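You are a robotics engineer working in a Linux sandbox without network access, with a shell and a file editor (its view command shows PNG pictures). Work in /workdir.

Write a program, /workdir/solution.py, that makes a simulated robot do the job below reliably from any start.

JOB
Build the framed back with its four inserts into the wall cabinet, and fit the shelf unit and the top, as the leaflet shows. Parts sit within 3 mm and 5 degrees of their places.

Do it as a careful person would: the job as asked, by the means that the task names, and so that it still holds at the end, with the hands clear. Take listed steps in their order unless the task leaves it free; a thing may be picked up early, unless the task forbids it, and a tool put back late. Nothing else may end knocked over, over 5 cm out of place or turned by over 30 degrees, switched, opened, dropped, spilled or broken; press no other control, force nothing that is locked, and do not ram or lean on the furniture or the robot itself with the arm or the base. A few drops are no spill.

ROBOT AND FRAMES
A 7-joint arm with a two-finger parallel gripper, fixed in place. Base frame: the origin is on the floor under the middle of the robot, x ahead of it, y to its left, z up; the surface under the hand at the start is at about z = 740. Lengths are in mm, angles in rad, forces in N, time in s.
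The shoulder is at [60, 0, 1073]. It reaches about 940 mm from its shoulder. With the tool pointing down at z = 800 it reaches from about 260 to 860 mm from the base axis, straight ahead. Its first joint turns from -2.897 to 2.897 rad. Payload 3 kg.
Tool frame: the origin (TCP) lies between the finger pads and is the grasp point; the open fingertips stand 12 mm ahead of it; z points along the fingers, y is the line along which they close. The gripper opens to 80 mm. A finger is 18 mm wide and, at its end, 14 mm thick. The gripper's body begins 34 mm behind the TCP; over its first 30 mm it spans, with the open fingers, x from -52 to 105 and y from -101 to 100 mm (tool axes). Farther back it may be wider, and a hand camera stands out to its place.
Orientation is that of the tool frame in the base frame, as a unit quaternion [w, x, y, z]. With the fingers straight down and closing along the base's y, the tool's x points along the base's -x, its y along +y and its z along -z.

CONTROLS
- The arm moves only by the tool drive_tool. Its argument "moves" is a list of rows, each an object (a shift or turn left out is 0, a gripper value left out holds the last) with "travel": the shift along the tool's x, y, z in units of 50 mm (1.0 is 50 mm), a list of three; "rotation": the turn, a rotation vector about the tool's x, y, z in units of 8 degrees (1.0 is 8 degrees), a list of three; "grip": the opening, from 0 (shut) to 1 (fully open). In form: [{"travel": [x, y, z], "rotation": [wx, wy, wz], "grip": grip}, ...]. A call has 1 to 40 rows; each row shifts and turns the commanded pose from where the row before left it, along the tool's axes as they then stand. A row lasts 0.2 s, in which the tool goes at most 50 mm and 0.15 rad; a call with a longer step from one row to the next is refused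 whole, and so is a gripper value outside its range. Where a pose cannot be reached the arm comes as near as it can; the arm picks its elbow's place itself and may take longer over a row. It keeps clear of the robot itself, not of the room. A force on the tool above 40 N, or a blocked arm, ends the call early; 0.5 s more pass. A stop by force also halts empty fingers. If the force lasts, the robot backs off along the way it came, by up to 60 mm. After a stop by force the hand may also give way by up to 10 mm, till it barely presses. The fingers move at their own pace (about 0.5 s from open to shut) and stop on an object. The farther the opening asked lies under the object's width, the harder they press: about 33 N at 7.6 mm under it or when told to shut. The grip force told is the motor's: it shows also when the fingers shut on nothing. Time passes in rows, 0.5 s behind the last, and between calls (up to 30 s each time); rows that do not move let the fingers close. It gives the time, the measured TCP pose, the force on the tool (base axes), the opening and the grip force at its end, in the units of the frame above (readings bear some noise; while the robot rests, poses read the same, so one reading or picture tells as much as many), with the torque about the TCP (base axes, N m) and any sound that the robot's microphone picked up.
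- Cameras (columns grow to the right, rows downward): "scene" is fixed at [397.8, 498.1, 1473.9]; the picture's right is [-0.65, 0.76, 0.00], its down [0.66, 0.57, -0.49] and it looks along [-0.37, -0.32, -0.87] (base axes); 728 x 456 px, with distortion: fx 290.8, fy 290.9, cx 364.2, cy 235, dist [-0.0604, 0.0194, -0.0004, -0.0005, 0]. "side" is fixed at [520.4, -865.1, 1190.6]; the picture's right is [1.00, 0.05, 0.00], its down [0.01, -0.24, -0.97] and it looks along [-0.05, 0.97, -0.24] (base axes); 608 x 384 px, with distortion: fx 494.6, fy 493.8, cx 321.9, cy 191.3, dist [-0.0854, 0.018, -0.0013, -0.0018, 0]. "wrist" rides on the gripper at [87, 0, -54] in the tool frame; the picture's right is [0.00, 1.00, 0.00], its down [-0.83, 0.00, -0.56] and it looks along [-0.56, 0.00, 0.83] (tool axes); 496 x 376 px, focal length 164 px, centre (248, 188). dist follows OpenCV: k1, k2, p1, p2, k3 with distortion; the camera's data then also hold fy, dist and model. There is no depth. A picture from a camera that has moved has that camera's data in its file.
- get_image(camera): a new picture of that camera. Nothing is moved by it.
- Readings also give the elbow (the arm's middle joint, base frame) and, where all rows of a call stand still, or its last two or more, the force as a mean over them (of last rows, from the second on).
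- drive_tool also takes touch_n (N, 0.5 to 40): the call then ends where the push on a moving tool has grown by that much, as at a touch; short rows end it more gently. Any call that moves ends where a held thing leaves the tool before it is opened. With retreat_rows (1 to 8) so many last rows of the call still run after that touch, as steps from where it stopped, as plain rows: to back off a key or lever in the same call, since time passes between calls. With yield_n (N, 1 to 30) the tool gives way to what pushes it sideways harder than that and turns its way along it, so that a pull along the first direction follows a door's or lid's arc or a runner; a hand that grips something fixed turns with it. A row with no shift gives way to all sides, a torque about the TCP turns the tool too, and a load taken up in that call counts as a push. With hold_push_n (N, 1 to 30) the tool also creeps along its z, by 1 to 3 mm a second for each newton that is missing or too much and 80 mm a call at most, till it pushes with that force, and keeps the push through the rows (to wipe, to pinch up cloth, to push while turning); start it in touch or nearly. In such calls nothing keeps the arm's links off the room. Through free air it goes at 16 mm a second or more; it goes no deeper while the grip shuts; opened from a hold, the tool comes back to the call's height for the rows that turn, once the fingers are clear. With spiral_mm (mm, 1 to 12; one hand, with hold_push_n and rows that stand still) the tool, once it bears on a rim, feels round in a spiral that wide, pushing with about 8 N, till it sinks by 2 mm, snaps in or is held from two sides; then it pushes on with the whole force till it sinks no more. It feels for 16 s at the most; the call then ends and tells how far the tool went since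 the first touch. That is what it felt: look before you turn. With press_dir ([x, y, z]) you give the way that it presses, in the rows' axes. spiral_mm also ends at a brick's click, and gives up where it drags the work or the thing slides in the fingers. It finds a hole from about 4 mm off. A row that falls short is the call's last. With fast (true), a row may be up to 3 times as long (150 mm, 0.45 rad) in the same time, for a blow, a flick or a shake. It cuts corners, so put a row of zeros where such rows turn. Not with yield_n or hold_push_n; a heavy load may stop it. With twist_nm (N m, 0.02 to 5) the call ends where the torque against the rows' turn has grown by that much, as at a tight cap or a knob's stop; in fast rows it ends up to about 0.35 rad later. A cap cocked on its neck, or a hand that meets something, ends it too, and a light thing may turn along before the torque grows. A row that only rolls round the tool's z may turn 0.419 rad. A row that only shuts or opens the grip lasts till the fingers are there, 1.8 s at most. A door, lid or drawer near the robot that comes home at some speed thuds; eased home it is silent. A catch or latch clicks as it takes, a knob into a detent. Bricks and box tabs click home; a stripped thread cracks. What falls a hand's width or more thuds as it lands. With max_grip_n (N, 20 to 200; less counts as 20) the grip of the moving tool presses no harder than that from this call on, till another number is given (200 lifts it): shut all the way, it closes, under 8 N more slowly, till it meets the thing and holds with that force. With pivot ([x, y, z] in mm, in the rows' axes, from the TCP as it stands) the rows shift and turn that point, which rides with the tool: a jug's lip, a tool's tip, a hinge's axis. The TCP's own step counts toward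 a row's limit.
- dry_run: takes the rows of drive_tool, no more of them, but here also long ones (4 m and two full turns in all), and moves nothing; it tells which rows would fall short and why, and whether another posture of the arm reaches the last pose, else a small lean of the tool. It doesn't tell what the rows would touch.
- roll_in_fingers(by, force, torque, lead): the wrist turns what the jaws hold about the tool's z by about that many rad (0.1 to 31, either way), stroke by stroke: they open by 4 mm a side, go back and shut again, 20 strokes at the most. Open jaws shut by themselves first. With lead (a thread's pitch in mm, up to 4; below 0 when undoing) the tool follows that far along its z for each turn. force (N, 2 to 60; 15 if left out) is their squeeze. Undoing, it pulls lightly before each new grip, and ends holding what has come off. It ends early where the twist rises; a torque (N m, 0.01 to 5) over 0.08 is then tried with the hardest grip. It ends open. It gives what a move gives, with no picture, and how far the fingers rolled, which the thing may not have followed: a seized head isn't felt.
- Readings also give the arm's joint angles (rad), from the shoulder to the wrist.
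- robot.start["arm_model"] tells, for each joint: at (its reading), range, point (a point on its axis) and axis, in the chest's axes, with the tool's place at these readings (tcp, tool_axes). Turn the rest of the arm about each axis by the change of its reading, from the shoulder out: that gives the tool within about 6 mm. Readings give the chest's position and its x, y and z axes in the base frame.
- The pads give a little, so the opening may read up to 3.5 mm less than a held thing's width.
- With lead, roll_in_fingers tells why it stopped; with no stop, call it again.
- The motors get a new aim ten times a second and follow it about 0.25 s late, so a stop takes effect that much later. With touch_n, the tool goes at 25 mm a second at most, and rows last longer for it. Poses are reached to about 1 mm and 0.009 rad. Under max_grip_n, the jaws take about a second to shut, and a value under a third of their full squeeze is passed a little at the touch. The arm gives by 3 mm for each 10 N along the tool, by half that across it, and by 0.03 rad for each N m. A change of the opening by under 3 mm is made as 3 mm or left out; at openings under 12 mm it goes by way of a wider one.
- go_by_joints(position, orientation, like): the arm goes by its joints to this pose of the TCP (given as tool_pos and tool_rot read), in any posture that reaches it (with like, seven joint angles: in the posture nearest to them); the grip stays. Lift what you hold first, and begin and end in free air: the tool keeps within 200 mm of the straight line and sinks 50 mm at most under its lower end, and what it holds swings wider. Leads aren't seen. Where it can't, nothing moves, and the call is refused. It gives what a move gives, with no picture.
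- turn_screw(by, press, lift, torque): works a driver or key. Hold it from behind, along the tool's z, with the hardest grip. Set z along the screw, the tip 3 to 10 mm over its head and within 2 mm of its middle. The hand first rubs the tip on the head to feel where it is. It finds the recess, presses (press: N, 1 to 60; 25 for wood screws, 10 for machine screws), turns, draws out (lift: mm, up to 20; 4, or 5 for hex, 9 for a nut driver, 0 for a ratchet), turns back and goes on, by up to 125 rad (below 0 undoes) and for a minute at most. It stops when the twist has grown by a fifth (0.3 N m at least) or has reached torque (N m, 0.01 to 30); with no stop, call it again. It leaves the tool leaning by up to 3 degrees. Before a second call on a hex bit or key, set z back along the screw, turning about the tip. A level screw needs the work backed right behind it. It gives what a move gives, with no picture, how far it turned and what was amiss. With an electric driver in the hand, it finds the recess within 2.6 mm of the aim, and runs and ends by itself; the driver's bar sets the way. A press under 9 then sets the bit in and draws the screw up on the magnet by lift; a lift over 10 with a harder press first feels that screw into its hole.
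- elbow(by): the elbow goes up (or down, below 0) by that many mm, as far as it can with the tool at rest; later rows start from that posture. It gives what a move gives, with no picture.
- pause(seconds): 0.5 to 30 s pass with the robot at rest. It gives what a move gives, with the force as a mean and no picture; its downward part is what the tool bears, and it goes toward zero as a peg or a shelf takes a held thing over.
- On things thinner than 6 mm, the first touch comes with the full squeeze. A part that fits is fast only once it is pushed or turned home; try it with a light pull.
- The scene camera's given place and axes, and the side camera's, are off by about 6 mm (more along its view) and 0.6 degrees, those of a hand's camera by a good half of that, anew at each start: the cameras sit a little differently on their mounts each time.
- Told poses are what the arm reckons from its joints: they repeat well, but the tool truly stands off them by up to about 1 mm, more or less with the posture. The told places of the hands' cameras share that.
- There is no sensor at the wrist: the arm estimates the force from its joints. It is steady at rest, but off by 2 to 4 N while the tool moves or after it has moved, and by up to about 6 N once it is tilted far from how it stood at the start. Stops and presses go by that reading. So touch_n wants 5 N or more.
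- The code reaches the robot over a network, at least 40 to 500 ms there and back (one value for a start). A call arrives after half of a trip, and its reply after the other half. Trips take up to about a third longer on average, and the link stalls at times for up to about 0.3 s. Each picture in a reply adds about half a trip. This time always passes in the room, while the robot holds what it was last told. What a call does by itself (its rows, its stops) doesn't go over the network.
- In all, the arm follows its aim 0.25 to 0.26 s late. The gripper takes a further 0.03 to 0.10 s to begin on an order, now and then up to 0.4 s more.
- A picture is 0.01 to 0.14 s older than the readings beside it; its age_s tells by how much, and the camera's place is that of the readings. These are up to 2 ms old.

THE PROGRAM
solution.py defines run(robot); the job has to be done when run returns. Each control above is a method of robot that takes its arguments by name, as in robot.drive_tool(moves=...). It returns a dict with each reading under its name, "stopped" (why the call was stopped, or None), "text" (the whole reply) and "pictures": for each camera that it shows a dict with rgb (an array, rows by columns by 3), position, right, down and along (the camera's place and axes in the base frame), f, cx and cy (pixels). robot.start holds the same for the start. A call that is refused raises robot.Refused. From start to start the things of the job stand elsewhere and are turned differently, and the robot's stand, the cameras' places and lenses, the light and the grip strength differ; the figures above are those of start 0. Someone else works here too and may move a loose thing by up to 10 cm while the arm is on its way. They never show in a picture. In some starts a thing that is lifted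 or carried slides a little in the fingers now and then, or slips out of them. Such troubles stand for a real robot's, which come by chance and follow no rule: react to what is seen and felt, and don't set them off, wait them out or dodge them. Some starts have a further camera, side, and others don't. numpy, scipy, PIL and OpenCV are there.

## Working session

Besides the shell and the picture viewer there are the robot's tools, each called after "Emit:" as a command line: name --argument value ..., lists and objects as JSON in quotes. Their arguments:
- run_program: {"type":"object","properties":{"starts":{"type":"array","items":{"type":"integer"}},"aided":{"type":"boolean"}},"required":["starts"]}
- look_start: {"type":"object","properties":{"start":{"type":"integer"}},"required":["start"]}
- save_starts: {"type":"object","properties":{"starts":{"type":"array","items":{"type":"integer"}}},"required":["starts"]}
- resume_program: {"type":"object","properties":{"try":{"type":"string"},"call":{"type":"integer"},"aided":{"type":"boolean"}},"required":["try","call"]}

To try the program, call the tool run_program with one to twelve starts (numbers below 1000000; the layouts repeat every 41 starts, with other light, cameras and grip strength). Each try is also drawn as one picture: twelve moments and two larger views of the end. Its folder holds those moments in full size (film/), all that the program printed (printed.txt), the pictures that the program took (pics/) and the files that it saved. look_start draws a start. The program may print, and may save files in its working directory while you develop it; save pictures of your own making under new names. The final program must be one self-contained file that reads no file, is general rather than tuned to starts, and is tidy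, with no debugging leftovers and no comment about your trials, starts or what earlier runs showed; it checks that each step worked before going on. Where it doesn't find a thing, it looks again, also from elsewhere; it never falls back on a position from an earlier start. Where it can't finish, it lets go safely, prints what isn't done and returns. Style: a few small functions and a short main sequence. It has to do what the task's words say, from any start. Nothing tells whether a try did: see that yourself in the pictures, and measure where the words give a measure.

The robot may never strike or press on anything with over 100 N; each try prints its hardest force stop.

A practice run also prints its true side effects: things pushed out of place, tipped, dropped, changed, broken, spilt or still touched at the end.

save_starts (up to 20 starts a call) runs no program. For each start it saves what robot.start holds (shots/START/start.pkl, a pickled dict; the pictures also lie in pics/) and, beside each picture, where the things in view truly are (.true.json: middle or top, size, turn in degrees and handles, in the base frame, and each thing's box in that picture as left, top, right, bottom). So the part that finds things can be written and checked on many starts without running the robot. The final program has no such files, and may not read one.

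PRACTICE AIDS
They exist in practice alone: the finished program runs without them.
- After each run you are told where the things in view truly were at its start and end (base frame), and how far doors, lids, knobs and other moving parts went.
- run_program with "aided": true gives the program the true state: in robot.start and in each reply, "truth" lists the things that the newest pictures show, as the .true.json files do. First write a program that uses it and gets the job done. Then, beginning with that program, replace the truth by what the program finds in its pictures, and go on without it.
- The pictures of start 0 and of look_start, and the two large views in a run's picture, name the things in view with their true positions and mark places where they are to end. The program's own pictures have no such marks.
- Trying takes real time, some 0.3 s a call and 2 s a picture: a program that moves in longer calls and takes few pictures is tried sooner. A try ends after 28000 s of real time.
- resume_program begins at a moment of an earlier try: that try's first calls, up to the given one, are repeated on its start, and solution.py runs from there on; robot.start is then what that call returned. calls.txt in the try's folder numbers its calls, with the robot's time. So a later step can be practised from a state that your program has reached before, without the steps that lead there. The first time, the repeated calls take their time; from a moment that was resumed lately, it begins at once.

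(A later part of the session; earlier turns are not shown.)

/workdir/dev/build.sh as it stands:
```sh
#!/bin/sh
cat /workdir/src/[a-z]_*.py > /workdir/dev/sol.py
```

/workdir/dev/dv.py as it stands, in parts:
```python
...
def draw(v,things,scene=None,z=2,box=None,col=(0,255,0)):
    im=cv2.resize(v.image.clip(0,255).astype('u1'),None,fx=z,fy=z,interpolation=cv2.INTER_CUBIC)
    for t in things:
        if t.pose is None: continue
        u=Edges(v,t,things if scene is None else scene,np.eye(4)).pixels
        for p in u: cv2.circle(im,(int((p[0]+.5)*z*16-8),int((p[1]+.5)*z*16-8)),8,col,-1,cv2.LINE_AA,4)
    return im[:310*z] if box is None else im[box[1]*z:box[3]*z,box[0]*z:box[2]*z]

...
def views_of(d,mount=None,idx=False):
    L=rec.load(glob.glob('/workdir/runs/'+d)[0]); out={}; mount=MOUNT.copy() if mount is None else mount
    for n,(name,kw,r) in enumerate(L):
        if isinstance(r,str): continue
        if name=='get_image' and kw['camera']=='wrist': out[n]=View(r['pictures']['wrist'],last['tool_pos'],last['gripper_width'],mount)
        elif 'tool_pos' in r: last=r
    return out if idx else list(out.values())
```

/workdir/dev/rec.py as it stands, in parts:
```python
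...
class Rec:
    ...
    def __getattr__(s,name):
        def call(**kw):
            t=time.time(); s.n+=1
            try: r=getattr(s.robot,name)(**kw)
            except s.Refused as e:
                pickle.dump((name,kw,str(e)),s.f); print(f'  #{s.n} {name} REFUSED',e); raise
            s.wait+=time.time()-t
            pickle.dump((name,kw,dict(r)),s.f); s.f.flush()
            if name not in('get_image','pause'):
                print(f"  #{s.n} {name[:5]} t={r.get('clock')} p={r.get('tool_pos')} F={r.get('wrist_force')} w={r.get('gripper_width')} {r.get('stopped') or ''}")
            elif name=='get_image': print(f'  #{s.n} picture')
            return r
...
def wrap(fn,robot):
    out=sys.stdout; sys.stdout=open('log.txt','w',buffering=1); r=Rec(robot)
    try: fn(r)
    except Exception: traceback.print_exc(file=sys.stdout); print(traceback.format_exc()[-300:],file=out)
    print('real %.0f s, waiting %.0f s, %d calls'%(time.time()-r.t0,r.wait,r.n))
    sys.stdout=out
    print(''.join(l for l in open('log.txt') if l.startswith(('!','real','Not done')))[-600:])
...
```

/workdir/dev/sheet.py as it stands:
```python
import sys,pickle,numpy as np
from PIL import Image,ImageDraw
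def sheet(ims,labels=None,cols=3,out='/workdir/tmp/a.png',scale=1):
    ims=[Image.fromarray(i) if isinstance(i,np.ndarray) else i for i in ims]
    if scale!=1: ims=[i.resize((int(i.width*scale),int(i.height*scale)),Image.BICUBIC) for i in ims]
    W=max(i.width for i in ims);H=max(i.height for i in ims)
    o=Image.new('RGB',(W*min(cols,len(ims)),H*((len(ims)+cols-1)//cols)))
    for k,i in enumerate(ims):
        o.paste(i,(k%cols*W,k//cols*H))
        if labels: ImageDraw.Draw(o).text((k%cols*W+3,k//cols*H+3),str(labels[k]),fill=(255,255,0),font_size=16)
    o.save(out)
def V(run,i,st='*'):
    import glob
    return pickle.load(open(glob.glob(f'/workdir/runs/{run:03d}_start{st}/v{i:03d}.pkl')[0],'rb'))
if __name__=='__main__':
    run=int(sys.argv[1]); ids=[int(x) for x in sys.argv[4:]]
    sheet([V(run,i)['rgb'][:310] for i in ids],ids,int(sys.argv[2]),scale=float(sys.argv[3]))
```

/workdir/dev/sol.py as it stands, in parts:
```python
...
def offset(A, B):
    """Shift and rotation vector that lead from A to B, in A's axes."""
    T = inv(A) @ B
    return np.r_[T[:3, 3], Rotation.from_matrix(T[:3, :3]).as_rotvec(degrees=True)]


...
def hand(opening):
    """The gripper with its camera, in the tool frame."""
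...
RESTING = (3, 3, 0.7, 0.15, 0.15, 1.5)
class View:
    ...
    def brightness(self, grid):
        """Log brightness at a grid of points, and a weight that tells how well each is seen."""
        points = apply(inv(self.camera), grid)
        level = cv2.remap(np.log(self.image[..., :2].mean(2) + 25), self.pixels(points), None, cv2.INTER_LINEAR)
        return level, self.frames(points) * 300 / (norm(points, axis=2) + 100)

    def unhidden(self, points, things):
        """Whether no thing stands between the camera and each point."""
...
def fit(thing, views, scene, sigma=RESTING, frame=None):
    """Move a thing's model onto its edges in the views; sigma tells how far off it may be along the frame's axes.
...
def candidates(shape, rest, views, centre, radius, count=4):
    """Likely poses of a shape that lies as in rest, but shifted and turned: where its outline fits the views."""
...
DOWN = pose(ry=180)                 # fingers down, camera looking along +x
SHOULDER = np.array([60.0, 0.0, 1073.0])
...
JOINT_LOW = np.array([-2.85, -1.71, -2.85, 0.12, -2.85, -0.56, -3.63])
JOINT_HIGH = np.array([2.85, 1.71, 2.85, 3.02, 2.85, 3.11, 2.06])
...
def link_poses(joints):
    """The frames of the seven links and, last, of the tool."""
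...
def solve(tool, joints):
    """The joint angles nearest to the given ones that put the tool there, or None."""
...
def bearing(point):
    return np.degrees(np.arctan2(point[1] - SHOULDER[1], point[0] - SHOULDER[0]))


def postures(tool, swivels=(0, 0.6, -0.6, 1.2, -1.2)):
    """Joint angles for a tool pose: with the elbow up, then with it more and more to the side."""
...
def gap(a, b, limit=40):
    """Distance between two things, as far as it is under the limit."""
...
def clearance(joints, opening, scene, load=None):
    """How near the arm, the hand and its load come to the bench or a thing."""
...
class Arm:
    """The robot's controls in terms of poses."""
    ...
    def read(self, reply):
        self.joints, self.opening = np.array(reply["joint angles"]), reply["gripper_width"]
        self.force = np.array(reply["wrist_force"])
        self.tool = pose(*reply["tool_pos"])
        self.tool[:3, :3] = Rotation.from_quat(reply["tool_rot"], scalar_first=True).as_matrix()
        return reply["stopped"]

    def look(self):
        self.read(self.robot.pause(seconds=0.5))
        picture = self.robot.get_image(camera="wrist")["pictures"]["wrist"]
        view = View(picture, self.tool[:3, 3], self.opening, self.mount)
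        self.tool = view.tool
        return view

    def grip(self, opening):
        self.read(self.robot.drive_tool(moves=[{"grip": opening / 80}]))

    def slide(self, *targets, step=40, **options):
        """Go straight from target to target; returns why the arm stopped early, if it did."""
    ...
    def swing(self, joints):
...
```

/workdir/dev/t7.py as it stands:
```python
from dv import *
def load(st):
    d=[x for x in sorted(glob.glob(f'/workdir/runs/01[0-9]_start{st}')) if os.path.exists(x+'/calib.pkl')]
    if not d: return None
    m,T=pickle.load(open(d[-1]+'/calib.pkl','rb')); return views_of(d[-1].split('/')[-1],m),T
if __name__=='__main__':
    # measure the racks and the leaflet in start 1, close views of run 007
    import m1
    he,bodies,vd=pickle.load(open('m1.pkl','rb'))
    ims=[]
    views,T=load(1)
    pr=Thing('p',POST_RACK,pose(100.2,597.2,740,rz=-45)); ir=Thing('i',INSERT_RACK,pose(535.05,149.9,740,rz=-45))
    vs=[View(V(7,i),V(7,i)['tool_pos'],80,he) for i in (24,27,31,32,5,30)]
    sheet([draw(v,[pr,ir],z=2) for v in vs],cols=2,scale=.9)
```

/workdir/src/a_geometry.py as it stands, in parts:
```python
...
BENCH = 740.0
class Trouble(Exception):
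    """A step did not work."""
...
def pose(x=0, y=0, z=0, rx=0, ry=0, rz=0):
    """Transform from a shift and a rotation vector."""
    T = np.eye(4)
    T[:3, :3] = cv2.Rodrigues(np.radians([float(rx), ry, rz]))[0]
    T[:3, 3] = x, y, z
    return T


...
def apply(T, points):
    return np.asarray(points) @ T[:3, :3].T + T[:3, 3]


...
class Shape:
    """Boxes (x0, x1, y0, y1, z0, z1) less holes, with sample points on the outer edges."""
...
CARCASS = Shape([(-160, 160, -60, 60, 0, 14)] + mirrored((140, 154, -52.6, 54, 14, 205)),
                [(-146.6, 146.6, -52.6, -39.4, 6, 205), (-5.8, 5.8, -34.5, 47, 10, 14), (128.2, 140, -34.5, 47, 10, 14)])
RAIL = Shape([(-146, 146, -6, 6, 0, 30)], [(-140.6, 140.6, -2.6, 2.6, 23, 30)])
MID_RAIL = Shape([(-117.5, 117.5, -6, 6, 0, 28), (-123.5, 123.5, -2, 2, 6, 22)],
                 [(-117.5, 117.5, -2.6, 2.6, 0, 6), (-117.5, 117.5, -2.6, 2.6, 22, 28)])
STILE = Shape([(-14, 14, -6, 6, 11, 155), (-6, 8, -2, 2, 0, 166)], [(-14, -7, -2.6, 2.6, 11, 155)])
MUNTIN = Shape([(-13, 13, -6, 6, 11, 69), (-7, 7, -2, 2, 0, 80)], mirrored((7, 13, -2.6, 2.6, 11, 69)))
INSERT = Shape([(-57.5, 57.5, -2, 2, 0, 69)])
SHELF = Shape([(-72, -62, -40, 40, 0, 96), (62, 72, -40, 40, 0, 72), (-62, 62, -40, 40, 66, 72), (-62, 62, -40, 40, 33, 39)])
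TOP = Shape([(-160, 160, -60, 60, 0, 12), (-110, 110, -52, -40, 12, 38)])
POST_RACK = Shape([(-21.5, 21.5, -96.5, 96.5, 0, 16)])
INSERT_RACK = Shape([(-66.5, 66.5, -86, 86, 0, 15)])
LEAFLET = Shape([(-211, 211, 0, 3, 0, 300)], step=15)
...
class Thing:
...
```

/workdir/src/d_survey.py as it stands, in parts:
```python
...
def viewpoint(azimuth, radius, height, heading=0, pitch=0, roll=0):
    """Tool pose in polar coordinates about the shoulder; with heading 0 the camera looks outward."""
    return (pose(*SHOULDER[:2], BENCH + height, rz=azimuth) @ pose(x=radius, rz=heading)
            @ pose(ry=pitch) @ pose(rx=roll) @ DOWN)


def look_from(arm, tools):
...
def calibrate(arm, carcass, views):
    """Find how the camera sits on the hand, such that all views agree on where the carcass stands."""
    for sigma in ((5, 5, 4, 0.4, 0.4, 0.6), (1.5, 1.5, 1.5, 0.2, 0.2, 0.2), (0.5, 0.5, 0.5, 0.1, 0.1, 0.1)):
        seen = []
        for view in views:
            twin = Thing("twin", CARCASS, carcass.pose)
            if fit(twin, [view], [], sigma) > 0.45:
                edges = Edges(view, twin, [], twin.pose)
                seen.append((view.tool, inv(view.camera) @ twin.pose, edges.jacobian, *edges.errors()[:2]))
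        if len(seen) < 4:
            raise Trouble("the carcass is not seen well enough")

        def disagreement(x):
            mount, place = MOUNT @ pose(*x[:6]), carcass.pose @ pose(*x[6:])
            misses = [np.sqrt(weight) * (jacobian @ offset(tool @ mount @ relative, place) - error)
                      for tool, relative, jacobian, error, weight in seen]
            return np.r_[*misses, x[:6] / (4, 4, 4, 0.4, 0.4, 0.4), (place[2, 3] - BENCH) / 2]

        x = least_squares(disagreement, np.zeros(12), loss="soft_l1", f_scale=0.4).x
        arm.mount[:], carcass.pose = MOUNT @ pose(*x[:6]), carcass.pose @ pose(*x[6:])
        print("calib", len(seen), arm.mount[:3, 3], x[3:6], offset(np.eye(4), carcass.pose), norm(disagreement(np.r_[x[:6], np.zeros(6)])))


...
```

```bash
cd /workdir/src && python - <<'E'
import re
s=open('a_geometry.py').read()
s=s.replace('''RAIL = Shape([(-146, 146, -6, 6, 0, 30)], [(-140.6, 140.6, -2.6, 2.6, 23, 30)])
''','''BOTTOM_RAIL = Shape([(-146, 146, -6, 6, 0, 30)], [(-140.6, 140.6, -2.6, 2.6, 23, 30)])
TOP_RAIL = Shape([(-146, 146, -6, 6, 0, 30)], [(-140.6, 140.6, -2.6, 2.6, 0, 7)])
''')
open('a_geometry.py','w').write(s)
s=open('d_survey.py').read()
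s=s[:s.index('        print("calib"')]
s+='''

def grooved(thing, views, scene):
    """Whether a rail's upper face is darker along its middle than along its rims."""
    x, y = np.meshgrid(np.arange(-100, 101, 4), (-4.3, 0, 4.3))
    grid = apply(thing.pose, np.dstack([x, y, np.full(x.shape, thing.shape.high[2])]))
    total = 0
    for view in views:
        level, weight = view.brightness(grid)
        total += (weight.min(0) * view.unhidden(grid[1], scene)) ** 4 @ (level[0] / 2 + level[2] / 2 - level[1] - 0.045)
    return total > 0


def locate(thing, rest, views, scene, centre, radius, sigma=RESTING):
    """Search the views for a thing that lies as in rest and add it to the scene; returns whether it was found."""
    others, best = [t for t in scene if t is not thing], (0.9, None)
    for likeness, place in candidates(thing.shape, rest, views, centre, radius, 7):
        middle = pose(*apply(place, thing.shape.middle))
        for turn in (0,) if thing.shape in SYMMETRIC else (0, 180):
            twin = Thing(thing.name, thing.shape, middle @ pose(rz=turn) @ inv(middle) @ place)
            if likeness + 0.9 > best[0] and all(gap(twin, other, 0) > -2 for other in others):
                merit = likeness + fit(twin, views, others, sigma)
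                if thing.shape in RAILS and grooved(twin, views, others) == (thing.shape is TOP_RAIL):
                    merit -= 0.5
                print("   ", thing.name, turn, round(likeness, 2), round(merit, 2))
                best = max(best, (merit, twin.pose), key=lambda b: b[0])
    if best[1] is not None:
        thing.pose = best[1]
        scene[:] = others + [thing]
    return best[1] is not None


def filled(rack, contents):
    """A rack with its contents, as one shape."""
    return Shape([*rack.hull, *(apply(place, box.T).T.round(2) for shape, place in contents for box in shape.hull)])


RAILS = BOTTOM_RAIL, MID_RAIL, TOP_RAIL
SYMMETRIC = *RAILS, MUNTIN, INSERT, INSERT_RACK
CONTENTS = {POST_RACK: [(MUNTIN, pose(0, -81, 5)), (MUNTIN, pose(0, -27, 5)), (STILE, pose(0, 27, 5, rz=180)), (STILE, pose(0, 81, 5))],
            INSERT_RACK: [(INSERT, pose(0, y, 3)) for y in (-75, -25, 25, 75)]}
NAMES = {LEAFLET: "leaflet", TOP: "top", SHELF: "shelf unit", INSERT_RACK: "insert rack", POST_RACK: "post rack",
         BOTTOM_RAIL: "bottom rail", TOP_RAIL: "top rail", MID_RAIL: "middle rail", STILE: "stile", MUNTIN: "muntin",
         INSERT: "insert"}


def find_things(views, scene):
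    """Add the things that the views show and the scene lacks; returns the names of those that are still missing."""
    centre = apply(pose(*scene[0].middle, rz=bearing(scene[0].middle)), (150, 0, 0))
    missing = []
    for shape in (LEAFLET, TOP, SHELF, INSERT_RACK, POST_RACK, *RAILS):
        if any(t.shape is shape for t in scene):
            continue
        contents = CONTENTS.get(shape, ())
        thing = Thing(NAMES[shape], filled(shape, contents) if contents else shape)
        rest, sigma = (pose(z=BENCH + 3, rx=-30), (6, 6, 3, 1, 0.2, 2)) if shape is LEAFLET else (pose(z=BENCH), RESTING)
        if locate(thing, rest, views, scene, centre, 560, sigma):
            thing.shape = shape
            scene += [Thing(NAMES[part], part, thing.pose @ place) for part, place in contents]
        else:
            missing.append(thing.name)
    return missing


def survey(arm):
    """Find the carcass, calibrate the camera on it and find all other things; the carcass leads the list."""
    azimuth, scene, carcass = bearing(arm.tool[:3, 3]), [], Thing("carcass", CARCASS)
    arm.slide(pose(z=max(0, BENCH + 390 - arm.tool[2, 3])) @ arm.aim)
    views = look_from(arm, [viewpoint(azimuth + a, 420, 390, -a / 2) for a in (-36, 0, 36)])
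    if not locate(carcass, pose(z=BENCH), views, scene, viewpoint(azimuth, 480, 0)[:2, 3], 550):
        raise Trouble("the carcass is not found")
    azimuth, radius = bearing(carcass.middle), norm((carcass.middle - SHOULDER)[:2])
    views += look_from(arm, [viewpoint(azimuth, radius, 320, heading) for heading in (-90, 0, 90, 180)])
    views += look_from(arm, [viewpoint(azimuth + a, min(radius + 200, 640), 400, 180, 20, 0.7 * a) for a in (22, -22)])
    calibrate(arm, carcass, views)
    missing = find_things(views, scene)
    if missing:
        raise Trouble("not found: " + ", ".join(missing))
    return scene


'''
s=s.replace('''    return (pose(*SHOULDER[:2], BENCH + height, rz=azimuth)''','''    return (pose(*SHOULDER[:2], BENCH + height, rz=np.clip(azimuth, -95, 95))''')
open('d_survey.py','w').write(s)
E
cd ../dev && sh build.sh && cat > t13.py <<'E'
from dv import *
from t7 import load
import io,contextlib
for st in map(int,sys.argv[1:]):
    L=load(st)
    if L is None: continue
    views,T=L; scene=[Thing('carcass',CARCASS,T)]; t0=time.time()
    b=io.StringIO()
    with contextlib.redirect_stdout(b): m=find_things(views,scene)
    R={}
    for l in b.getvalue().splitlines():
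        w=l.split(); R.setdefault(' '.join(w[:-3]),[]).append((float(w[-1]),w[-3]))
    print(st,m,' '.join(k[:5]+':'+','.join('%.2f%s'%(x[0],'f' if x[1]!='0' else '') for x in sorted(v)[::-1][:2]) for k,v in R.items()),'%.0fs'%(time.time()-t0),flush=True)
    pickle.dump([(t.name,t.pose) for t in scene],open(f'/workdir/tmp/scene{st}.pkl','wb'))
E
(python t13.py $(seq 0 2 39) > ../tmp/o1.txt & python t13.py $(seq 1 2 39) > ../tmp/o2.txt; wait); cat ../tmp/o1.txt ../tmp/o2.txt
```

```text
0 [] leafl:1.13,0.55f top:1.48,1.05f shelf:1.33,1.16f inser:1.10,1.09f post :1.09,0.89f botto:1.36,0.83 middl:1.24,0.64 top r:1.54 14s
2 [] leafl:1.10,0.65f top:1.57 shelf:1.60 inser:1.31f,1.30 post :1.28,1.09f botto:1.35,0.98 middl:1.31,0.79 top r:1.60 13s
4 [] leafl:1.08,0.75 top:1.51 shelf:1.49,1.23f inser:1.25,1.24f post :1.07,0.81f botto:1.35,0.83 middl:1.33,0.59 top r:1.55 13s
6 [] leafl:1.05,0.73 top:1.41,1.07f shelf:1.38,1.15f inser:1.17f,1.17 post :1.22,1.00f botto:1.39,0.76 middl:1.24,0.79 top r:1.45 12s
8 [] leafl:1.18,0.53f top:1.38,1.10f shelf:1.42,1.20f inser:1.16,1.15f post :1.15,0.89f botto:1.36,0.85 middl:1.32,0.61 top r:1.54 11s
10 [] leafl:1.07,0.58 top:1.53 shelf:1.51,1.23f inser:1.22f,1.21 post :1.24,0.98f botto:1.39,0.87 middl:1.33,0.57 top r:1.56 11s
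12 [] leafl:1.17,0.56f top:1.50,1.30f shelf:1.47,1.25f inser:1.23f,1.23 post :1.21,0.97f botto:1.49,0.84 middl:1.39,0.68 top r:1.61 12s
14 [] leafl:1.03,0.63 top:1.43,1.16f shelf:1.40,1.17f inser:1.22f,1.21 post :1.19,0.92f botto:1.42,0.75 middl:1.26,0.61 top r:1.53 12s
16 [] leafl:1.07,0.63 top:1.46,0.97f shelf:1.31,1.07f inser:1.13f,1.12 post :1.08,0.81f botto:1.48 middl:1.22,0.53 top r:1.48,0.90 13s
18 [] leafl:1.12,0.38f top:1.42,0.99f shelf:1.39,1.15f inser:1.19f,1.19 post :1.06,0.85f botto:1.39,0.77 middl:1.27,0.58 top r:1.47 12s
20 [] leafl:1.14,0.50f top:1.49,1.17f shelf:1.33,1.11f inser:1.23f,1.22 post :1.18,0.93f botto:1.43,0.82 middl:1.35 top r:1.54 11s
22 [] leafl:0.99,0.50 top:1.32,1.02f shelf:1.29,1.10f inser:1.08f,1.08 post :0.97,0.76f botto:1.36,0.62 middl:1.11,0.46 top r:1.25,0.69 13s
24 [] leafl:1.06,0.63 top:1.49,1.11f shelf:1.39,1.18f inser:1.25f,1.25 post :1.21,0.94f botto:1.41,0.81 middl:1.32,0.56 top r:1.51 12s
26 [] leafl:1.14,0.54f top:1.56,1.10f shelf:1.49,1.28f inser:1.19f,1.19 post :1.17,0.93f botto:1.38,0.76 middl:1.24,0.49 top r:1.44 11s
30 [] leafl:1.16,0.65f top:1.53 shelf:1.46,1.26f inser:1.22f,1.21 post :1.22,0.92f botto:1.47,0.89 middl:1.33,0.66 top r:1.58 13s
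32 [] leafl:1.04,0.66 top:1.44,1.10f shelf:1.33,1.15f inser:1.12f,1.12 post :1.03,0.83f botto:1.28,1.01 middl:1.14,0.90 top r:1.45 16s
34 [] leafl:1.14,0.46f top:1.47,1.19f shelf:1.42,1.26f inser:1.25f,1.25 post :1.17,0.91f botto:1.46,0.87 middl:1.32,0.71 top r:1.56 12s
36 [] leafl:1.16,0.53f top:1.52 shelf:1.45,1.18f inser:1.27,1.26f post :1.18,0.93f botto:1.35,0.84 middl:1.39 top r:1.55 12s
38 [] leafl:1.20 top:1.60 shelf:1.54 inser:1.22,1.21f post :1.26,1.02f botto:1.44,0.96 middl:1.38,0.75 top r:1.65 12s
1 [] leafl:1.20 top:1.55 shelf:1.50 inser:1.31,1.30f post :1.25,1.00f botto:1.44,1.01 middl:1.42,0.83 top r:1.64 13s
3 [] leafl:1.13,0.68f top:1.61 shelf:1.53 inser:1.27,1.26f post :1.26,1.05f botto:1.46,0.84 middl:1.36 top r:1.49 13s
5 [] leafl:1.14,0.53f top:1.58 shelf:1.48,1.26f inser:1.25,1.24f post :1.25,0.96f botto:1.45,0.84 middl:1.33,0.65 top r:1.53 13s
7 [] leafl:1.09,0.44f top:1.51,1.10f shelf:1.27,1.11f inser:1.15,1.13f post :1.17,0.90f botto:1.32,0.76 middl:1.18,0.87 top r:1.47 13s
9 [] leafl:1.17,0.54f top:1.48,1.11f shelf:1.37,1.10f inser:1.12,1.11f post :1.12,0.84f botto:1.54 middl:1.28,0.51 top r:1.52,1.04 12s
11 [] leafl:1.11,0.46f top:1.58 shelf:1.43,1.21f inser:1.23f,1.23 post :1.25,1.01f botto:1.43,0.82 middl:1.32,0.52 top r:1.59 11s
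13 [] leafl:1.22 top:1.47,1.11f shelf:1.51 inser:1.20,1.19f post :1.20,0.95f botto:1.41,0.88 middl:1.57 top r:1.56 11s
15 [] leafl:1.17,0.52f top:1.58 shelf:1.44,1.16f inser:1.24f,1.23 post :1.26,1.04f botto:1.49,0.93 middl:1.39,0.74 top r:1.65 11s
17 [] leafl:1.12,0.58f top:1.53,1.09f shelf:1.40,1.12f inser:1.24,1.23f post :1.19,0.95f botto:1.39,0.76 middl:1.27,0.58 top r:1.50 12s
21 [] leafl:1.15,0.66f top:1.55 shelf:1.47,1.21f inser:1.25f,1.25 post :1.27,1.00f botto:1.44,0.92 middl:1.38 top r:1.59 11s
23 [] leafl:1.14,0.61f top:1.50,1.20f shelf:1.40,1.17f inser:1.24f,1.23 post :1.17,0.93f botto:1.50,0.91 middl:1.33,0.66 top r:1.60 12s
25 [] leafl:1.15 top:1.52 shelf:1.47,1.25f inser:1.22f,1.22 post :1.19,1.01f botto:1.35,0.84 middl:1.31,0.60 top r:1.51 11s
29 [] leafl:1.12,0.58f top:1.57 shelf:1.42,1.21f inser:1.23,1.22f post :1.17,0.94f botto:1.49,0.92 middl:1.38,0.72 top r:1.61 12s
31 [] leafl:1.15,0.53f top:1.57 shelf:1.55,1.31f inser:1.29,1.28f post :1.29,1.00f botto:1.43,0.90 middl:1.36,0.72 top r:1.57 11s
35 [] leafl:1.09,0.64 top:1.42,0.98f shelf:1.31,1.12f inser:1.15,1.14f post :1.07,0.81f botto:1.31,1.03 middl:1.15,0.84 top r:1.44 14s
37 [] leafl:1.04,0.65 top:1.50,1.16f shelf:1.32,1.14f inser:1.26f,1.26 post :1.14,0.91f botto:1.24,0.98 middl:1.27,0.57 top r:1.54 15s
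39 [] leafl:1.16,0.64f top:1.61 shelf:1.45,1.24f inser:1.27,1.25f post :1.21,0.95f botto:1.41,0.83 middl:1.32,0.59 top r:1.58 12s
```

```bash
cd /workdir/src && cat > e_planning.py <<'E'
# ---------------------------------------------------------------- planning

BACK = -46                          # the middle plane of the framed back, in the carcass's frame
# Where the fingers may take a part: the thickness between them, the grip's frame and the shifts along it.
GRIPS = {BOTTOM_RAIL: (12, pose(z=25), (0, 25, -25, 50, -50, 75, -75)),
         MID_RAIL: (12, pose(z=22), (0, 25, -25, 50, -50)),
         TOP_RAIL: (12, pose(z=23), (0, 25, -25, 50, -50, 75, -75)),
         STILE: (12, pose(x=-4, z=146), (0,)),
         MUNTIN: (12, pose(z=60), (0,)),
         INSERT: (4, pose(z=60), (0, 15, -15, 30, -30)),
         SHELF: (10, pose(x=-67, z=88, rz=90), (0, 20, -20)),
         TOP: (12, pose(y=-46, z=28), (0, 30, -30, 60, -60))}
SLACK = 7                           # how much wider than a part the fingers open


def raised(place, height):
    return pose(z=height) @ place


def grasps(shape):
    """Tool poses in a part's frame, each with a cost."""
    thickness, frame, shifts = GRIPS[shape]
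    for shift, turn, tilt in itertools.product(shifts, (0, 180), (0, -12, 12, -24, 24, -36)):
        grasp = frame @ pose(x=shift, rz=turn) @ DOWN @ pose(ry=tilt)
        if gap(Thing("hand", hand(thickness + SLACK), grasp), Thing("part", shape, np.eye(4))) > 3:
            yield abs(shift) / 25 + abs(tilt) / 12, grasp


def reach(tool, heights, opening, scene):
    """The best posture from which the tool can go straight down to a pose by way of these heights, and its cost."""
    best = (np.inf, None)
    for extra, joints in enumerate(postures(tool)):
        way = [joints]
        for height in heights[::-1]:
            way.append(solve(raised(tool, height), way[-1]))
            if way[-1] is None:
                break
        else:
            room = min(clearance(q, opening, scene) for q in way)
            margin = min(np.minimum(q - JOINT_LOW, JOINT_HIGH - q).min() for q in way)
            cost = extra + max(0, 12 - room) / 3 + max(0, 3 - room) * 10 + max(0, 0.2 - margin) * 20
            best = min(best, (cost, way[-1]), key=lambda b: b[0])
        if best[0] <= extra + 1:
            break
    return best


def choose_grasp(part, seat, scene):
    """The grasp that best suits both where the part is and where it goes, the seat for it and the first posture."""
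    others, opening = [t for t in scene if t is not part], GRIPS[part.shape][0] + SLACK
    seats = [seat, seat @ pose(rz=180)] if part.shape in SYMMETRIC else [seat]
    best = (30, None)
    for cost, grasp in sorted(grasps(part.shape), key=lambda g: g[0]):
        if cost >= best[0]:
            break
        taking, joints = reach(part.pose @ grasp, (120, 50), opening, others)
        for seat in seats if cost + taking < best[0] else ():
            goal = scene[0].pose @ seat @ grasp
            putting, _ = reach(goal, (225 - seat[2, 3], 100 - seat[2, 3] / 2), opening, others)
            best = min(best, (cost + taking + putting, (grasp, seat, joints)), key=lambda b: b[0])
    if best[1] is None:
        raise Trouble(f"the {part.name} cannot be reached")
    print("   grasp", part.name, round(best[0], 1), offset(DOWN, best[1][0]), offset(np.eye(4), best[1][1]), best[1][2])
    return best[1]


def overhead(joints):
    """The posture with the tool turned the same way, but high up and well within reach."""
    tool = link_poses(joints)[-1]
    radius = np.clip(norm((tool[:3, 3] - SHOULDER)[:2]), 380, 540)
    tool[:3, 3] = viewpoint(bearing(tool[:3, 3]), radius, 460)[:3, 3]
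    return solve(tool, joints)


def travel(arm, goal, scene):
    """Go by the joints to a posture, over the top of things where the direct way is not free."""
    def room(route):
        way = [arm.joints, *route]
        steps = [q for a, b in zip(way, way[1:]) for q in np.linspace(a, b, int(abs(b - a).max() / 0.06) + 2)]
        return min(clearance(q, arm.opening, scene, arm.load) for q in steps)

    up, down = overhead(arm.joints), overhead(goal)
    enough, best = room([arm.joints]) - 3, (-np.inf, None)
    enough = min(enough, clearance(goal, arm.opening, scene, arm.load) - 3)
    for route in ([goal], [down, goal], [up, goal], [up, down, goal]):
        if best[0] < enough and all(q is not None for q in route):
            best = max(best, (room(route), route), key=lambda b: b[0])
    print("   travel", round(enough), round(best[0]), len(best[1]))
    for joints in best[1]:
        arm.swing(joints)


E
cd ../dev && sh build.sh && cat > t14.py <<'E'
from dv import *
SH={v:k for k,v in NAMES.items()}; SH['carcass']=CARCASS
def scene_of(st): return [Thing(n,SH[n],T) for n,T in pickle.load(open(f'/workdir/tmp/scene{st}.pkl','rb'))]
STEPS=[(BOTTOM_RAIL,pose(0,BACK,6)),(STILE,pose(-132,BACK,25,rz=180)),(STILE,pose(132,BACK,25)),(MUNTIN,pose(0,BACK,25)),(INSERT,pose(-66,BACK,29)),(INSERT,pose(66,BACK,29)),
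(MID_RAIL,pose(0,BACK,94)),(SHELF,pose(67,6.25,10)),(MUNTIN,pose(0,BACK,111)),(INSERT,pose(-66,BACK,116)),(INSERT,pose(66,BACK,116)),(TOP_RAIL,pose(0,BACK,180)),(TOP,pose(0,0,205))]
if __name__=='__main__':
  for st in map(int,sys.argv[1:]):
    scene=scene_of(st); done=[]
    for sh,seat in STEPS:
        t0=time.time()
        part=[t for t in scene if t.shape is sh and t not in done][-1]
        try: g,seat,q=choose_grasp(part,seat,scene)
        except Trouble as e: print(e)
        part.pose=scene[0].pose@seat; done.append(part); print('%.1fs'%(time.time()-t0),end='')
E
python t14.py 1
```

```text
   grasp bottom rail 4.0 [ -0.   0. -25.   0.  12.   0.] [  0. -46.   6.   0.   0. 180.] [1.13 0.47 0.03 1.89 0.06 0.99 0.28]
1.9s   grasp stile 27.8 [   4.      0.   -146.     18.82    0.   -179.01] [-132.  -46.   25.    0.    0.  180.] [ 1.53  0.49 -0.08  1.52 -0.13  1.27 -0.85]
0.4s   grasp stile 27.9 [   4.    0. -146.    0.  -12.    0.] [132. -46.  25.   0.   0.   0.] [ 1.36  0.21  0.08  2.    0.21  0.82 -1.05]
0.4s   grasp muntin 1.0 [  -0.      0.    -60.     18.82    0.   -179.01] [  0. -46.  25.   0.   0.   0.] [ 1.63  0.35 -0.07  1.97 -0.15  0.98 -0.69]
0.2s   grasp insert 0.6 [ 15.   0. -60.   0.   0.   0.] [-66. -46.  29.   0.   0. 180.] [ 0.2  -0.06  0.    2.58 -0.    0.62 -2.15]
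0.4s   grasp insert 1.6 [ 15.   0. -60.   0.   0.   0.] [ 66. -46.  29.   0.   0.   0.] [-0.36  0.06  0.62  2.44 -0.06  0.65 -2.06]
0.6s   grasp middle rail 2.4 [  25.    0.  -22.   -0.   -0. -180.] [  0. -46.  94.   0.   0. 180.] [ 1.28  0.45 -0.    1.96 -0.    0.73  0.5 ]
0.9s   grasp shelf unit 0.0 [ 67.   0. -88.  -0.   0. -90.] [67.    6.25 10.    0.    0.    0.  ] [ 0.35  0.42 -0.    1.81 -0.    0.9  -1.46]
0.1s   grasp muntin 0.0 [  -0.    0.  -60.   -0.   -0. -180.] [  0. -46. 111.   0.   0.   0.] [ 1.6   0.18  0.    2.24  0.    0.71 -0.76]
0.0s   grasp insert 1.0 [ -0.   0. -60.   0. -12.   0.] [-66. -46. 116.   0.   0. 180.] [ 0.21  0.18  0.07  2.24  0.23  0.84 -2.23]
0.3s   grasp insert 1.0 [  -0.      0.    -60.     18.82    0.   -179.01] [ 66. -46. 116.   0.   0.   0.] [0.24 0.29 0.09 2.07 0.21 0.88 0.97]
0.3s   grasp top rail 4.1 [ -75.    0.  -23.   -0.   -0. -180.] [  0. -46. 180.   0.   0.   0.] [ 1.33  0.61  0.    1.69  0.    0.84 -2.65]
1.4s   grasp top 0.9 [ -0. -46. -28.   0.   0.   0.] [  0.   0. 205.   0.   0.   0.] [ 0.73  0.74 -0.    1.46 -0.    0.95 -0.72]
0.1s
```

```bash
cd /workdir/src && sed -i 's/STILE: (12, pose(x=-4, z=146), (0,))/STILE: (12, pose(x=-7, z=146), (0,))/' e_planning.py && sed -i 's/(0.9, None)/(0.8, None)/' d_survey.py && cat > f_handling.py <<'E'
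# ---------------------------------------------------------------- handling

def approach(arm, tool, heights, **options):
    """Come down onto a pose in steps, each making good what the one before fell short by."""
    for height in heights:
        target = raised(tool, height)
        stopped = arm.slide(target @ arm.lag, step=6, **options)
        print("   approach", height, offset(target, arm.tool))
        if stopped:
            return stopped
        arm.lag = inv(arm.tool) @ arm.aim
    return None


def pick(arm, part, seat, scene):
    grasp, seat, joints = choose_grasp(part, seat, scene)
    thickness = GRIPS[part.shape][0]
    travel(arm, joints, scene)
    arm.grip(thickness + SLACK)
    before = part.pose
    view = arm.look()
    print("   far fit", fit(part, [view], scene), offset(before, part.pose))
    arm.slide(raised(part.pose @ grasp, 35))
    before = part.pose
    near = arm.look()
    print("   near fit", fit(part, [view, near], scene, (1, 1, 0.7, 0.3, 0.3, 0.5)), offset(before, part.pose))
    arm.lag = np.eye(4)
    if approach(arm, part.pose @ grasp, (15, 0), touch_n=8):
        raise Trouble("the fingers met something")
    arm.grip(0)
    before = inv(arm.tool) @ part.pose
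    print("   gripped", arm.opening, offset(part.pose @ grasp, arm.tool))
    arm.slide(raised(arm.aim, 25), step=10)
    arm.slide(raised(arm.aim, 95))
    scene.remove(part)
    view = arm.look()
    part.pose = arm.tool @ before
    print("   hand fit", fit(part, [view], scene, (2, 1, 2, 0.5, 1, 0.5), arm.tool), offset(before, inv(arm.tool) @ part.pose))
    arm.load = Thing(part.name, part.shape, inv(arm.tool) @ part.pose)
    return seat


E
cd ../dev && sh build.sh && cat >> rec.py <<'E'
def save(robot,arm,scene,**extra):
    """state for resume_program, by call number"""
    pickle.dump(dict(mount=arm.mount,aim=arm.aim,load=arm.load and (arm.load.name,arm.load.pose),scene=[(t.name,t.pose,dict((k,v) for k,v in vars(t).items() if k not in('name','shape','pose'))) for t in scene],extra=extra),open(f'state{robot.n}.pkl','wb'))
    print('== state',robot.n)
def restore(arm,path):
    import sol
    SH={v:k for k,v in sol.NAMES.items()}; SH['carcass']=sol.CARCASS
    S=pickle.load(open(path,'rb')); arm.mount[:]=S['mount']; arm.aim=S['aim']
    arm.load=S['load'] and sol.Thing(S['load'][0],SH[S['load'][0]],S['load'][1])
    scene=[]
    for n,T,d in S['scene']:
        scene.append(sol.Thing(n,SH[n],T)); vars(scene[-1]).update(d)
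    return scene,S['extra']
E
cat > ../solution.py <<'E'
import sys; sys.path.insert(0,'/workdir/dev')
import rec
from sol import *
def main(robot):
    arm=Arm(robot)
    scene=survey(arm)
    rec.save(robot,arm,scene)
    part=[t for t in scene if t.shape is BOTTOM_RAIL][0]
    seat=pick(arm,part,pose(0,BACK,6),scene)
    carcass=scene[0]
    goal=carcass.pose@seat@inv(arm.load.pose)
    _,q=reach(goal,(230,100),12,scene)
    travel(arm,q,scene)
    v=arm.look()
    before=carcass.pose
    print('carcass',fit(carcass,[v],scene,(1,1,1,.3,.3,.3)),offset(before,carcass.pose))
    part.pose=arm.tool@arm.load.pose
    print("hand fit", fit(part, [v], scene, (2, 1, 2, 0.5, 1, 0.5), arm.tool), offset(arm.load.pose, inv(arm.tool) @ part.pose))
    goal=carcass.pose@seat@inv(arm.load.pose)
    arm.lag=np.eye(4)
    approach(arm,goal,(220,212,206,202))
    v=arm.look()
    rec.save(robot,arm,scene,seat=seat)
    if approach(arm,goal,(190,),touch_n=6): return
    approach(arm,goal,(120,60,30,20,14,11),touch_n=8)
    v=arm.look()
    before=carcass.pose
    print('carcass',fit(carcass,[v],scene,(1,1,1,.3,.3,.3)),offset(before,carcass.pose))
    rec.save(robot,arm,scene,seat=seat)
    approach(arm,goal,(-8,),touch_n=8)
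    v=arm.look()
    print(offset(carcass.pose,arm.tool@arm.load.pose))
def run(robot): rec.wrap(main,robot)
E
```

```text
(no output)
```

Emit:
run_program --starts '[1]'

```text
start 1: the program ran to its end; ended at 85 s after 54 calls; force stops 0; side effects: wc rail low is still touched; picture: runs/014_start1/film.png
truly, at the start (base frame, mm): wall cabinet carcass middle [329.0, 315.0, 847.0], turned -38.0 degrees; long rail middle [286.0, 548.0, 755.0], turned 48.0 degrees; long rail middle [172.0, 603.0, 755.0], turned 48.0 degrees; tenoned rail middle [219.0, 574.0, 754.0], turned 45.0 degrees; long stile middle [119.0, 617.0, 828.0], turned 135.0 degrees; short muntin middle [42.0, 540.0, 785.0], turned -45.0 degrees; long stile middle [157.0, 655.0, 828.0], turned -45.0 degrees; short muntin middle [81.0, 578.0, 785.0], turned -45.0 degrees; cherry insert middle [588.0, 204.0, 777.0], turned -45.0 degrees; cherry insert middle [553.0, 168.0, 777.0], turned -45.0 degrees; cherry insert middle [518.0, 133.0, 777.0], turned -45.0 degrees; cherry insert middle [482.0, 98.0, 777.0], turned -45.0 degrees; shelf unit middle [733.0, 236.0, 788.0], turned 13.0 degrees; cabinet top board middle [554.0, 486.0, 759.0], turned 83.0 degrees
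truly, at the end (base frame, mm): wall cabinet carcass middle [329.0, 315.0, 847.0], turned -38.0 degrees; long rail middle [301.0, 278.0, 959.0], turned 142.0 degrees; long rail middle [172.0, 603.0, 755.0], turned 48.0 degrees; tenoned rail middle [219.0, 574.0, 754.0], turned 45.0 degrees; long stile middle [119.0, 617.0, 828.0], turned 135.0 degrees; short muntin middle [42.0, 540.0, 785.0], turned -45.0 degrees; long stile middle [157.0, 655.0, 828.0], turned -45.0 degrees; short muntin middle [81.0, 578.0, 785.0], turned -45.0 degrees; cherry insert middle [588.0, 204.0, 777.0], turned -45.0 degrees; cherry insert middle [553.0, 168.0, 777.0], turned -45.0 degrees; cherry insert middle [518.0, 133.0, 777.0], turned -45.0 degrees; cherry insert middle [482.0, 98.0, 777.0], turned -45.0 degrees; shelf unit middle [733.0, 236.0, 788.0], turned 13.0 degrees; cabinet top board middle [554.0, 486.0, 759.0], turned 83.0 degrees
real 82 s, waiting 63 s, 54 calls
```

```bash
cd /workdir && sed -n '/== state/,$p' runs/014_start1/log.txt; cat runs/014_start1/calls.txt | tail -5; cd dev; python -c "
from dv import *
vs=views_of('014_start1')[9:]
sheet([draw(v,[],z=2) for v in vs],cols=2,scale=.85)"
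```

```text
== state 28
   grasp bottom rail 4.0 [  -0.      0.    -25.     18.82    0.   -179.01] [  0. -46.   6.   0.   0.   0.] [1.13 0.47 0.03 1.89 0.06 0.99 0.28]
   travel 12 15 2
  #29 go_by t=57.7 p=[265.9, 499.8, 1200.0] F=[-0.2, 0.3, 0.0] w=79.9 
  #30 go_by t=59.4 p=[285.2, 547.5, 885.2] F=[0.5, -0.5, -0.4] w=79.9 
  #31 drive t=60.6 p=[285.5, 547.2, 885.1] F=[0.4, -0.3, -0.4] w=19.4 
  #33 picture
   far fit 0.9727407131009875 [-0.35  0.15 -0.24 -0.   -0.02 -0.  ]
  #34 drive t=63.1 p=[285.7, 547.4, 799.8] F=[-0.3, -0.9, 0.3] w=19.4 
  #36 picture
   near fit 0.9588066448964756 [ 0.01  0.12 -0.09 -0.01 -0.04 -0.02]
  #37 drive t=65.9 p=[286.5, 548.3, 780.5] F=[-1.1, 0.6, 0.8] w=19.4 
   approach 15 [-0.78  0.45 -0.79  0.07 -0.03  0.02]
  #38 drive t=67.1 p=[286.5, 546.6, 764.1] F=[0.3, -1.0, 1.1] w=19.4 
   approach 0 [ 0.16 -0.68  0.84  0.06 -0.04  0.17]
  #39 drive t=68.1 p=[286.4, 546.6, 764.0] F=[0.3, -1.0, 0.8] w=11.9 
   gripped 11.9 [ 0.21 -0.61  0.95  0.06 -0.04  0.17]
  #40 drive t=69.3 p=[286.0, 545.8, 788.7] F=[0.5, 0.0, -2.3] w=11.9 
  #41 drive t=70.5 p=[285.7, 546.7, 884.1] F=[-0.5, -0.3, -1.1] w=11.9 
  #43 picture
   hand fit 0.8945752074243897 [-0.03  0.64 -0.05 -0.03  0.06 -0.15]
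   travel 12 15 2
  #44 go_by t=73.8 p=[266.6, 499.1, 1199.7] F=[-1.1, -0.8, -1.4] w=11.9 
  #45 go_by t=76.9 p=[301.1, 276.9, 1000.5] F=[-0.1, 1.0, -0.2] w=11.9 
  #47 picture
carcass 0.5827030091407954 [ 0.07  0.55 -0.14 -0.6   0.58  0.19]
hand fit 0.9261759138820335 [-0.01 -0.03  0.3  -0.03  0.02  0.04]
  #48 drive t=79.4 p=[302.1, 277.7, 990.7] F=[-0.4, -1.5, -0.4] w=11.9 
   approach 220 [ 0.07  0.15 -0.22  0.14  0.35  0.18]
  #49 drive t=80.4 p=[302.1, 277.8, 982.5] F=[-1.8, -0.6, 0.6] w=11.9 
   approach 212 [-0.03  0.07 -0.04 -0.15 -0.27 -0.26]
  #50 drive t=81.4 p=[302.1, 277.6, 976.3] F=[-1.3, -0.7, 0.2] w=11.9 
   approach 206 [ 0.05  0.22  0.18 -0.03 -0.2   0.01]
  #51 drive t=82.2 p=[302.5, 278.6, 971.9] F=[0.2, -1.3, 0.2] w=11.9 
   approach 202 [-0.32 -0.82  0.51 -0.04 -0.2   0.12]
  #53 picture
== state 53
  #54 drive t=84.6 p=[302.0, 277.7, 967.2] F=[0.6, -0.4, 0.1] w=11.9 stopped in row 2: the force on the tool changed by as much as was asked; the commanded pose now lies on the row's line, as far along as the tool got
   approach 190 [ 1.27  0.27 -6.61 -0.11  0.32  0.15]
real 82 s, waiting 63 s, 54 calls
50 81.4 s drive_tool
51 82.2 s drive_tool
52 83.3 s pause
53 83.4 s get_image
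54 84.6 s drive_tool
```

View /workdir/tmp/a.png

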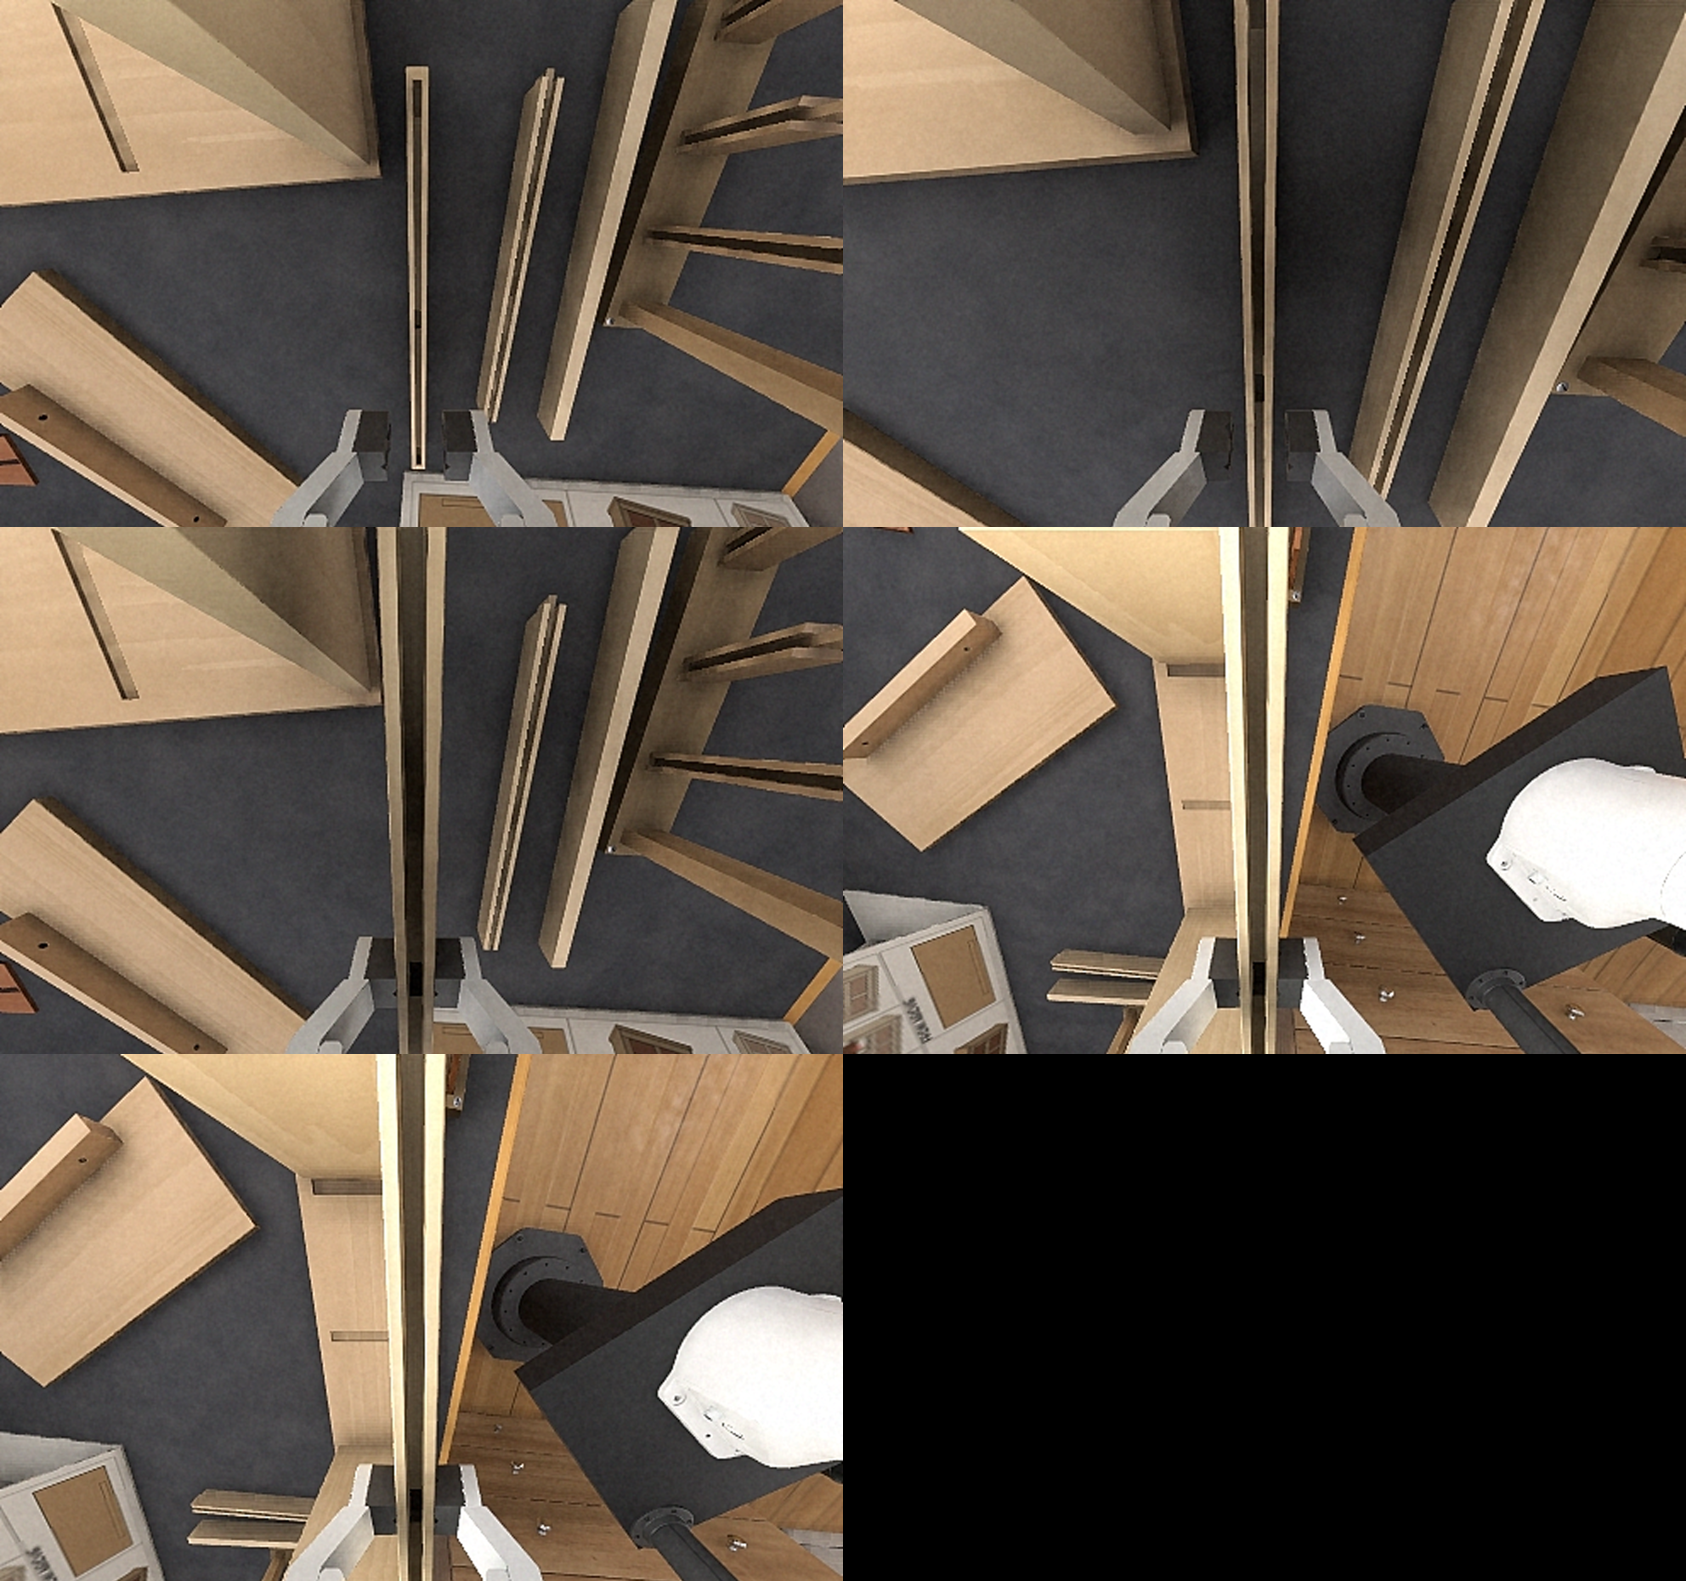

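```bash
cd /workdir && sed -i 's/ F={r.get(.wrist_force.)} / F={r.get("wrist_force")} T={r.get("torque")} /; s/print(f"  #{s.n} {name\[:5\]}\(.*\)")$/print(f"""  #{s.n} {name[:5]}\1""")/' dev/rec.py && sed -i "s/{r.get('stopped') or ''}/{(r.get('stopped') or '')[:60]}/" dev/rec.py && grep -n 'name\[:5\]' dev/rec.py && cat > solution.py <<'E'
import sys; sys.path.insert(0,'/workdir/dev')
import rec
from sol import *
def main(robot):
    arm=Arm(robot)
    scene,ex=rec.restore(arm,'/workdir/runs/014_start1/state53.pkl'); seat=ex['seat']; carcass=scene[0]
    held=arm.load.pose
    def go(*p,**kw):
        arm.slide(carcass.pose@pose(0,BACK,6)@pose(*p)@inv(pose(0,BACK,6))@seat@inv(held),**kw)
        print('  want',p,'is',offset(carcass.pose@pose(0,BACK,6),arm.tool@held@inv(seat)@pose(0,BACK,6)))
    def check():
        v=arm.look(); t=Thing('r',BOTTOM_RAIL,arm.tool@held); c=Thing('c',CARCASS,carcass.pose)
        print('hand',fit(t,[v],scene,(1,1,2,.3,3,.3),arm.tool),offset(held,inv(arm.tool)@t.pose),'carc',fit(c,[v],[t],(2,2,.3,.1,.1,1)),offset(carcass.pose,c.pose))
    check()
    for x in (3,):
        go(x,-1,202,step=3)
        for z in (198,196,194,192,190):
            go(x,-1,z,step=2)
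        check()
        go(x,-1,206,step=3); check()
    go(-2,-1,206,0,3,0,step=3)
    go(-2,-1,200,0,3,0,step=3)
    for x in (0,1,2,3,4): go(x,-1,200,0,3,0,step=1)
    check()
    go(3,-1,196,0,0,0,step=2)
    go(3,-1,185,0,0,0,step=2,touch_n=8)
    check()
def run(robot): rec.wrap(main,robot)
E
```

```text
18:                print(f"""  #{s.n} {name[:5]} t={r.get('clock')} p={r.get('tool_pos')} F={r.get("wrist_force")} T={r.get("torque")} w={r.get('gripper_width')} {(r.get('stopped') or '')[:60]}""")
```

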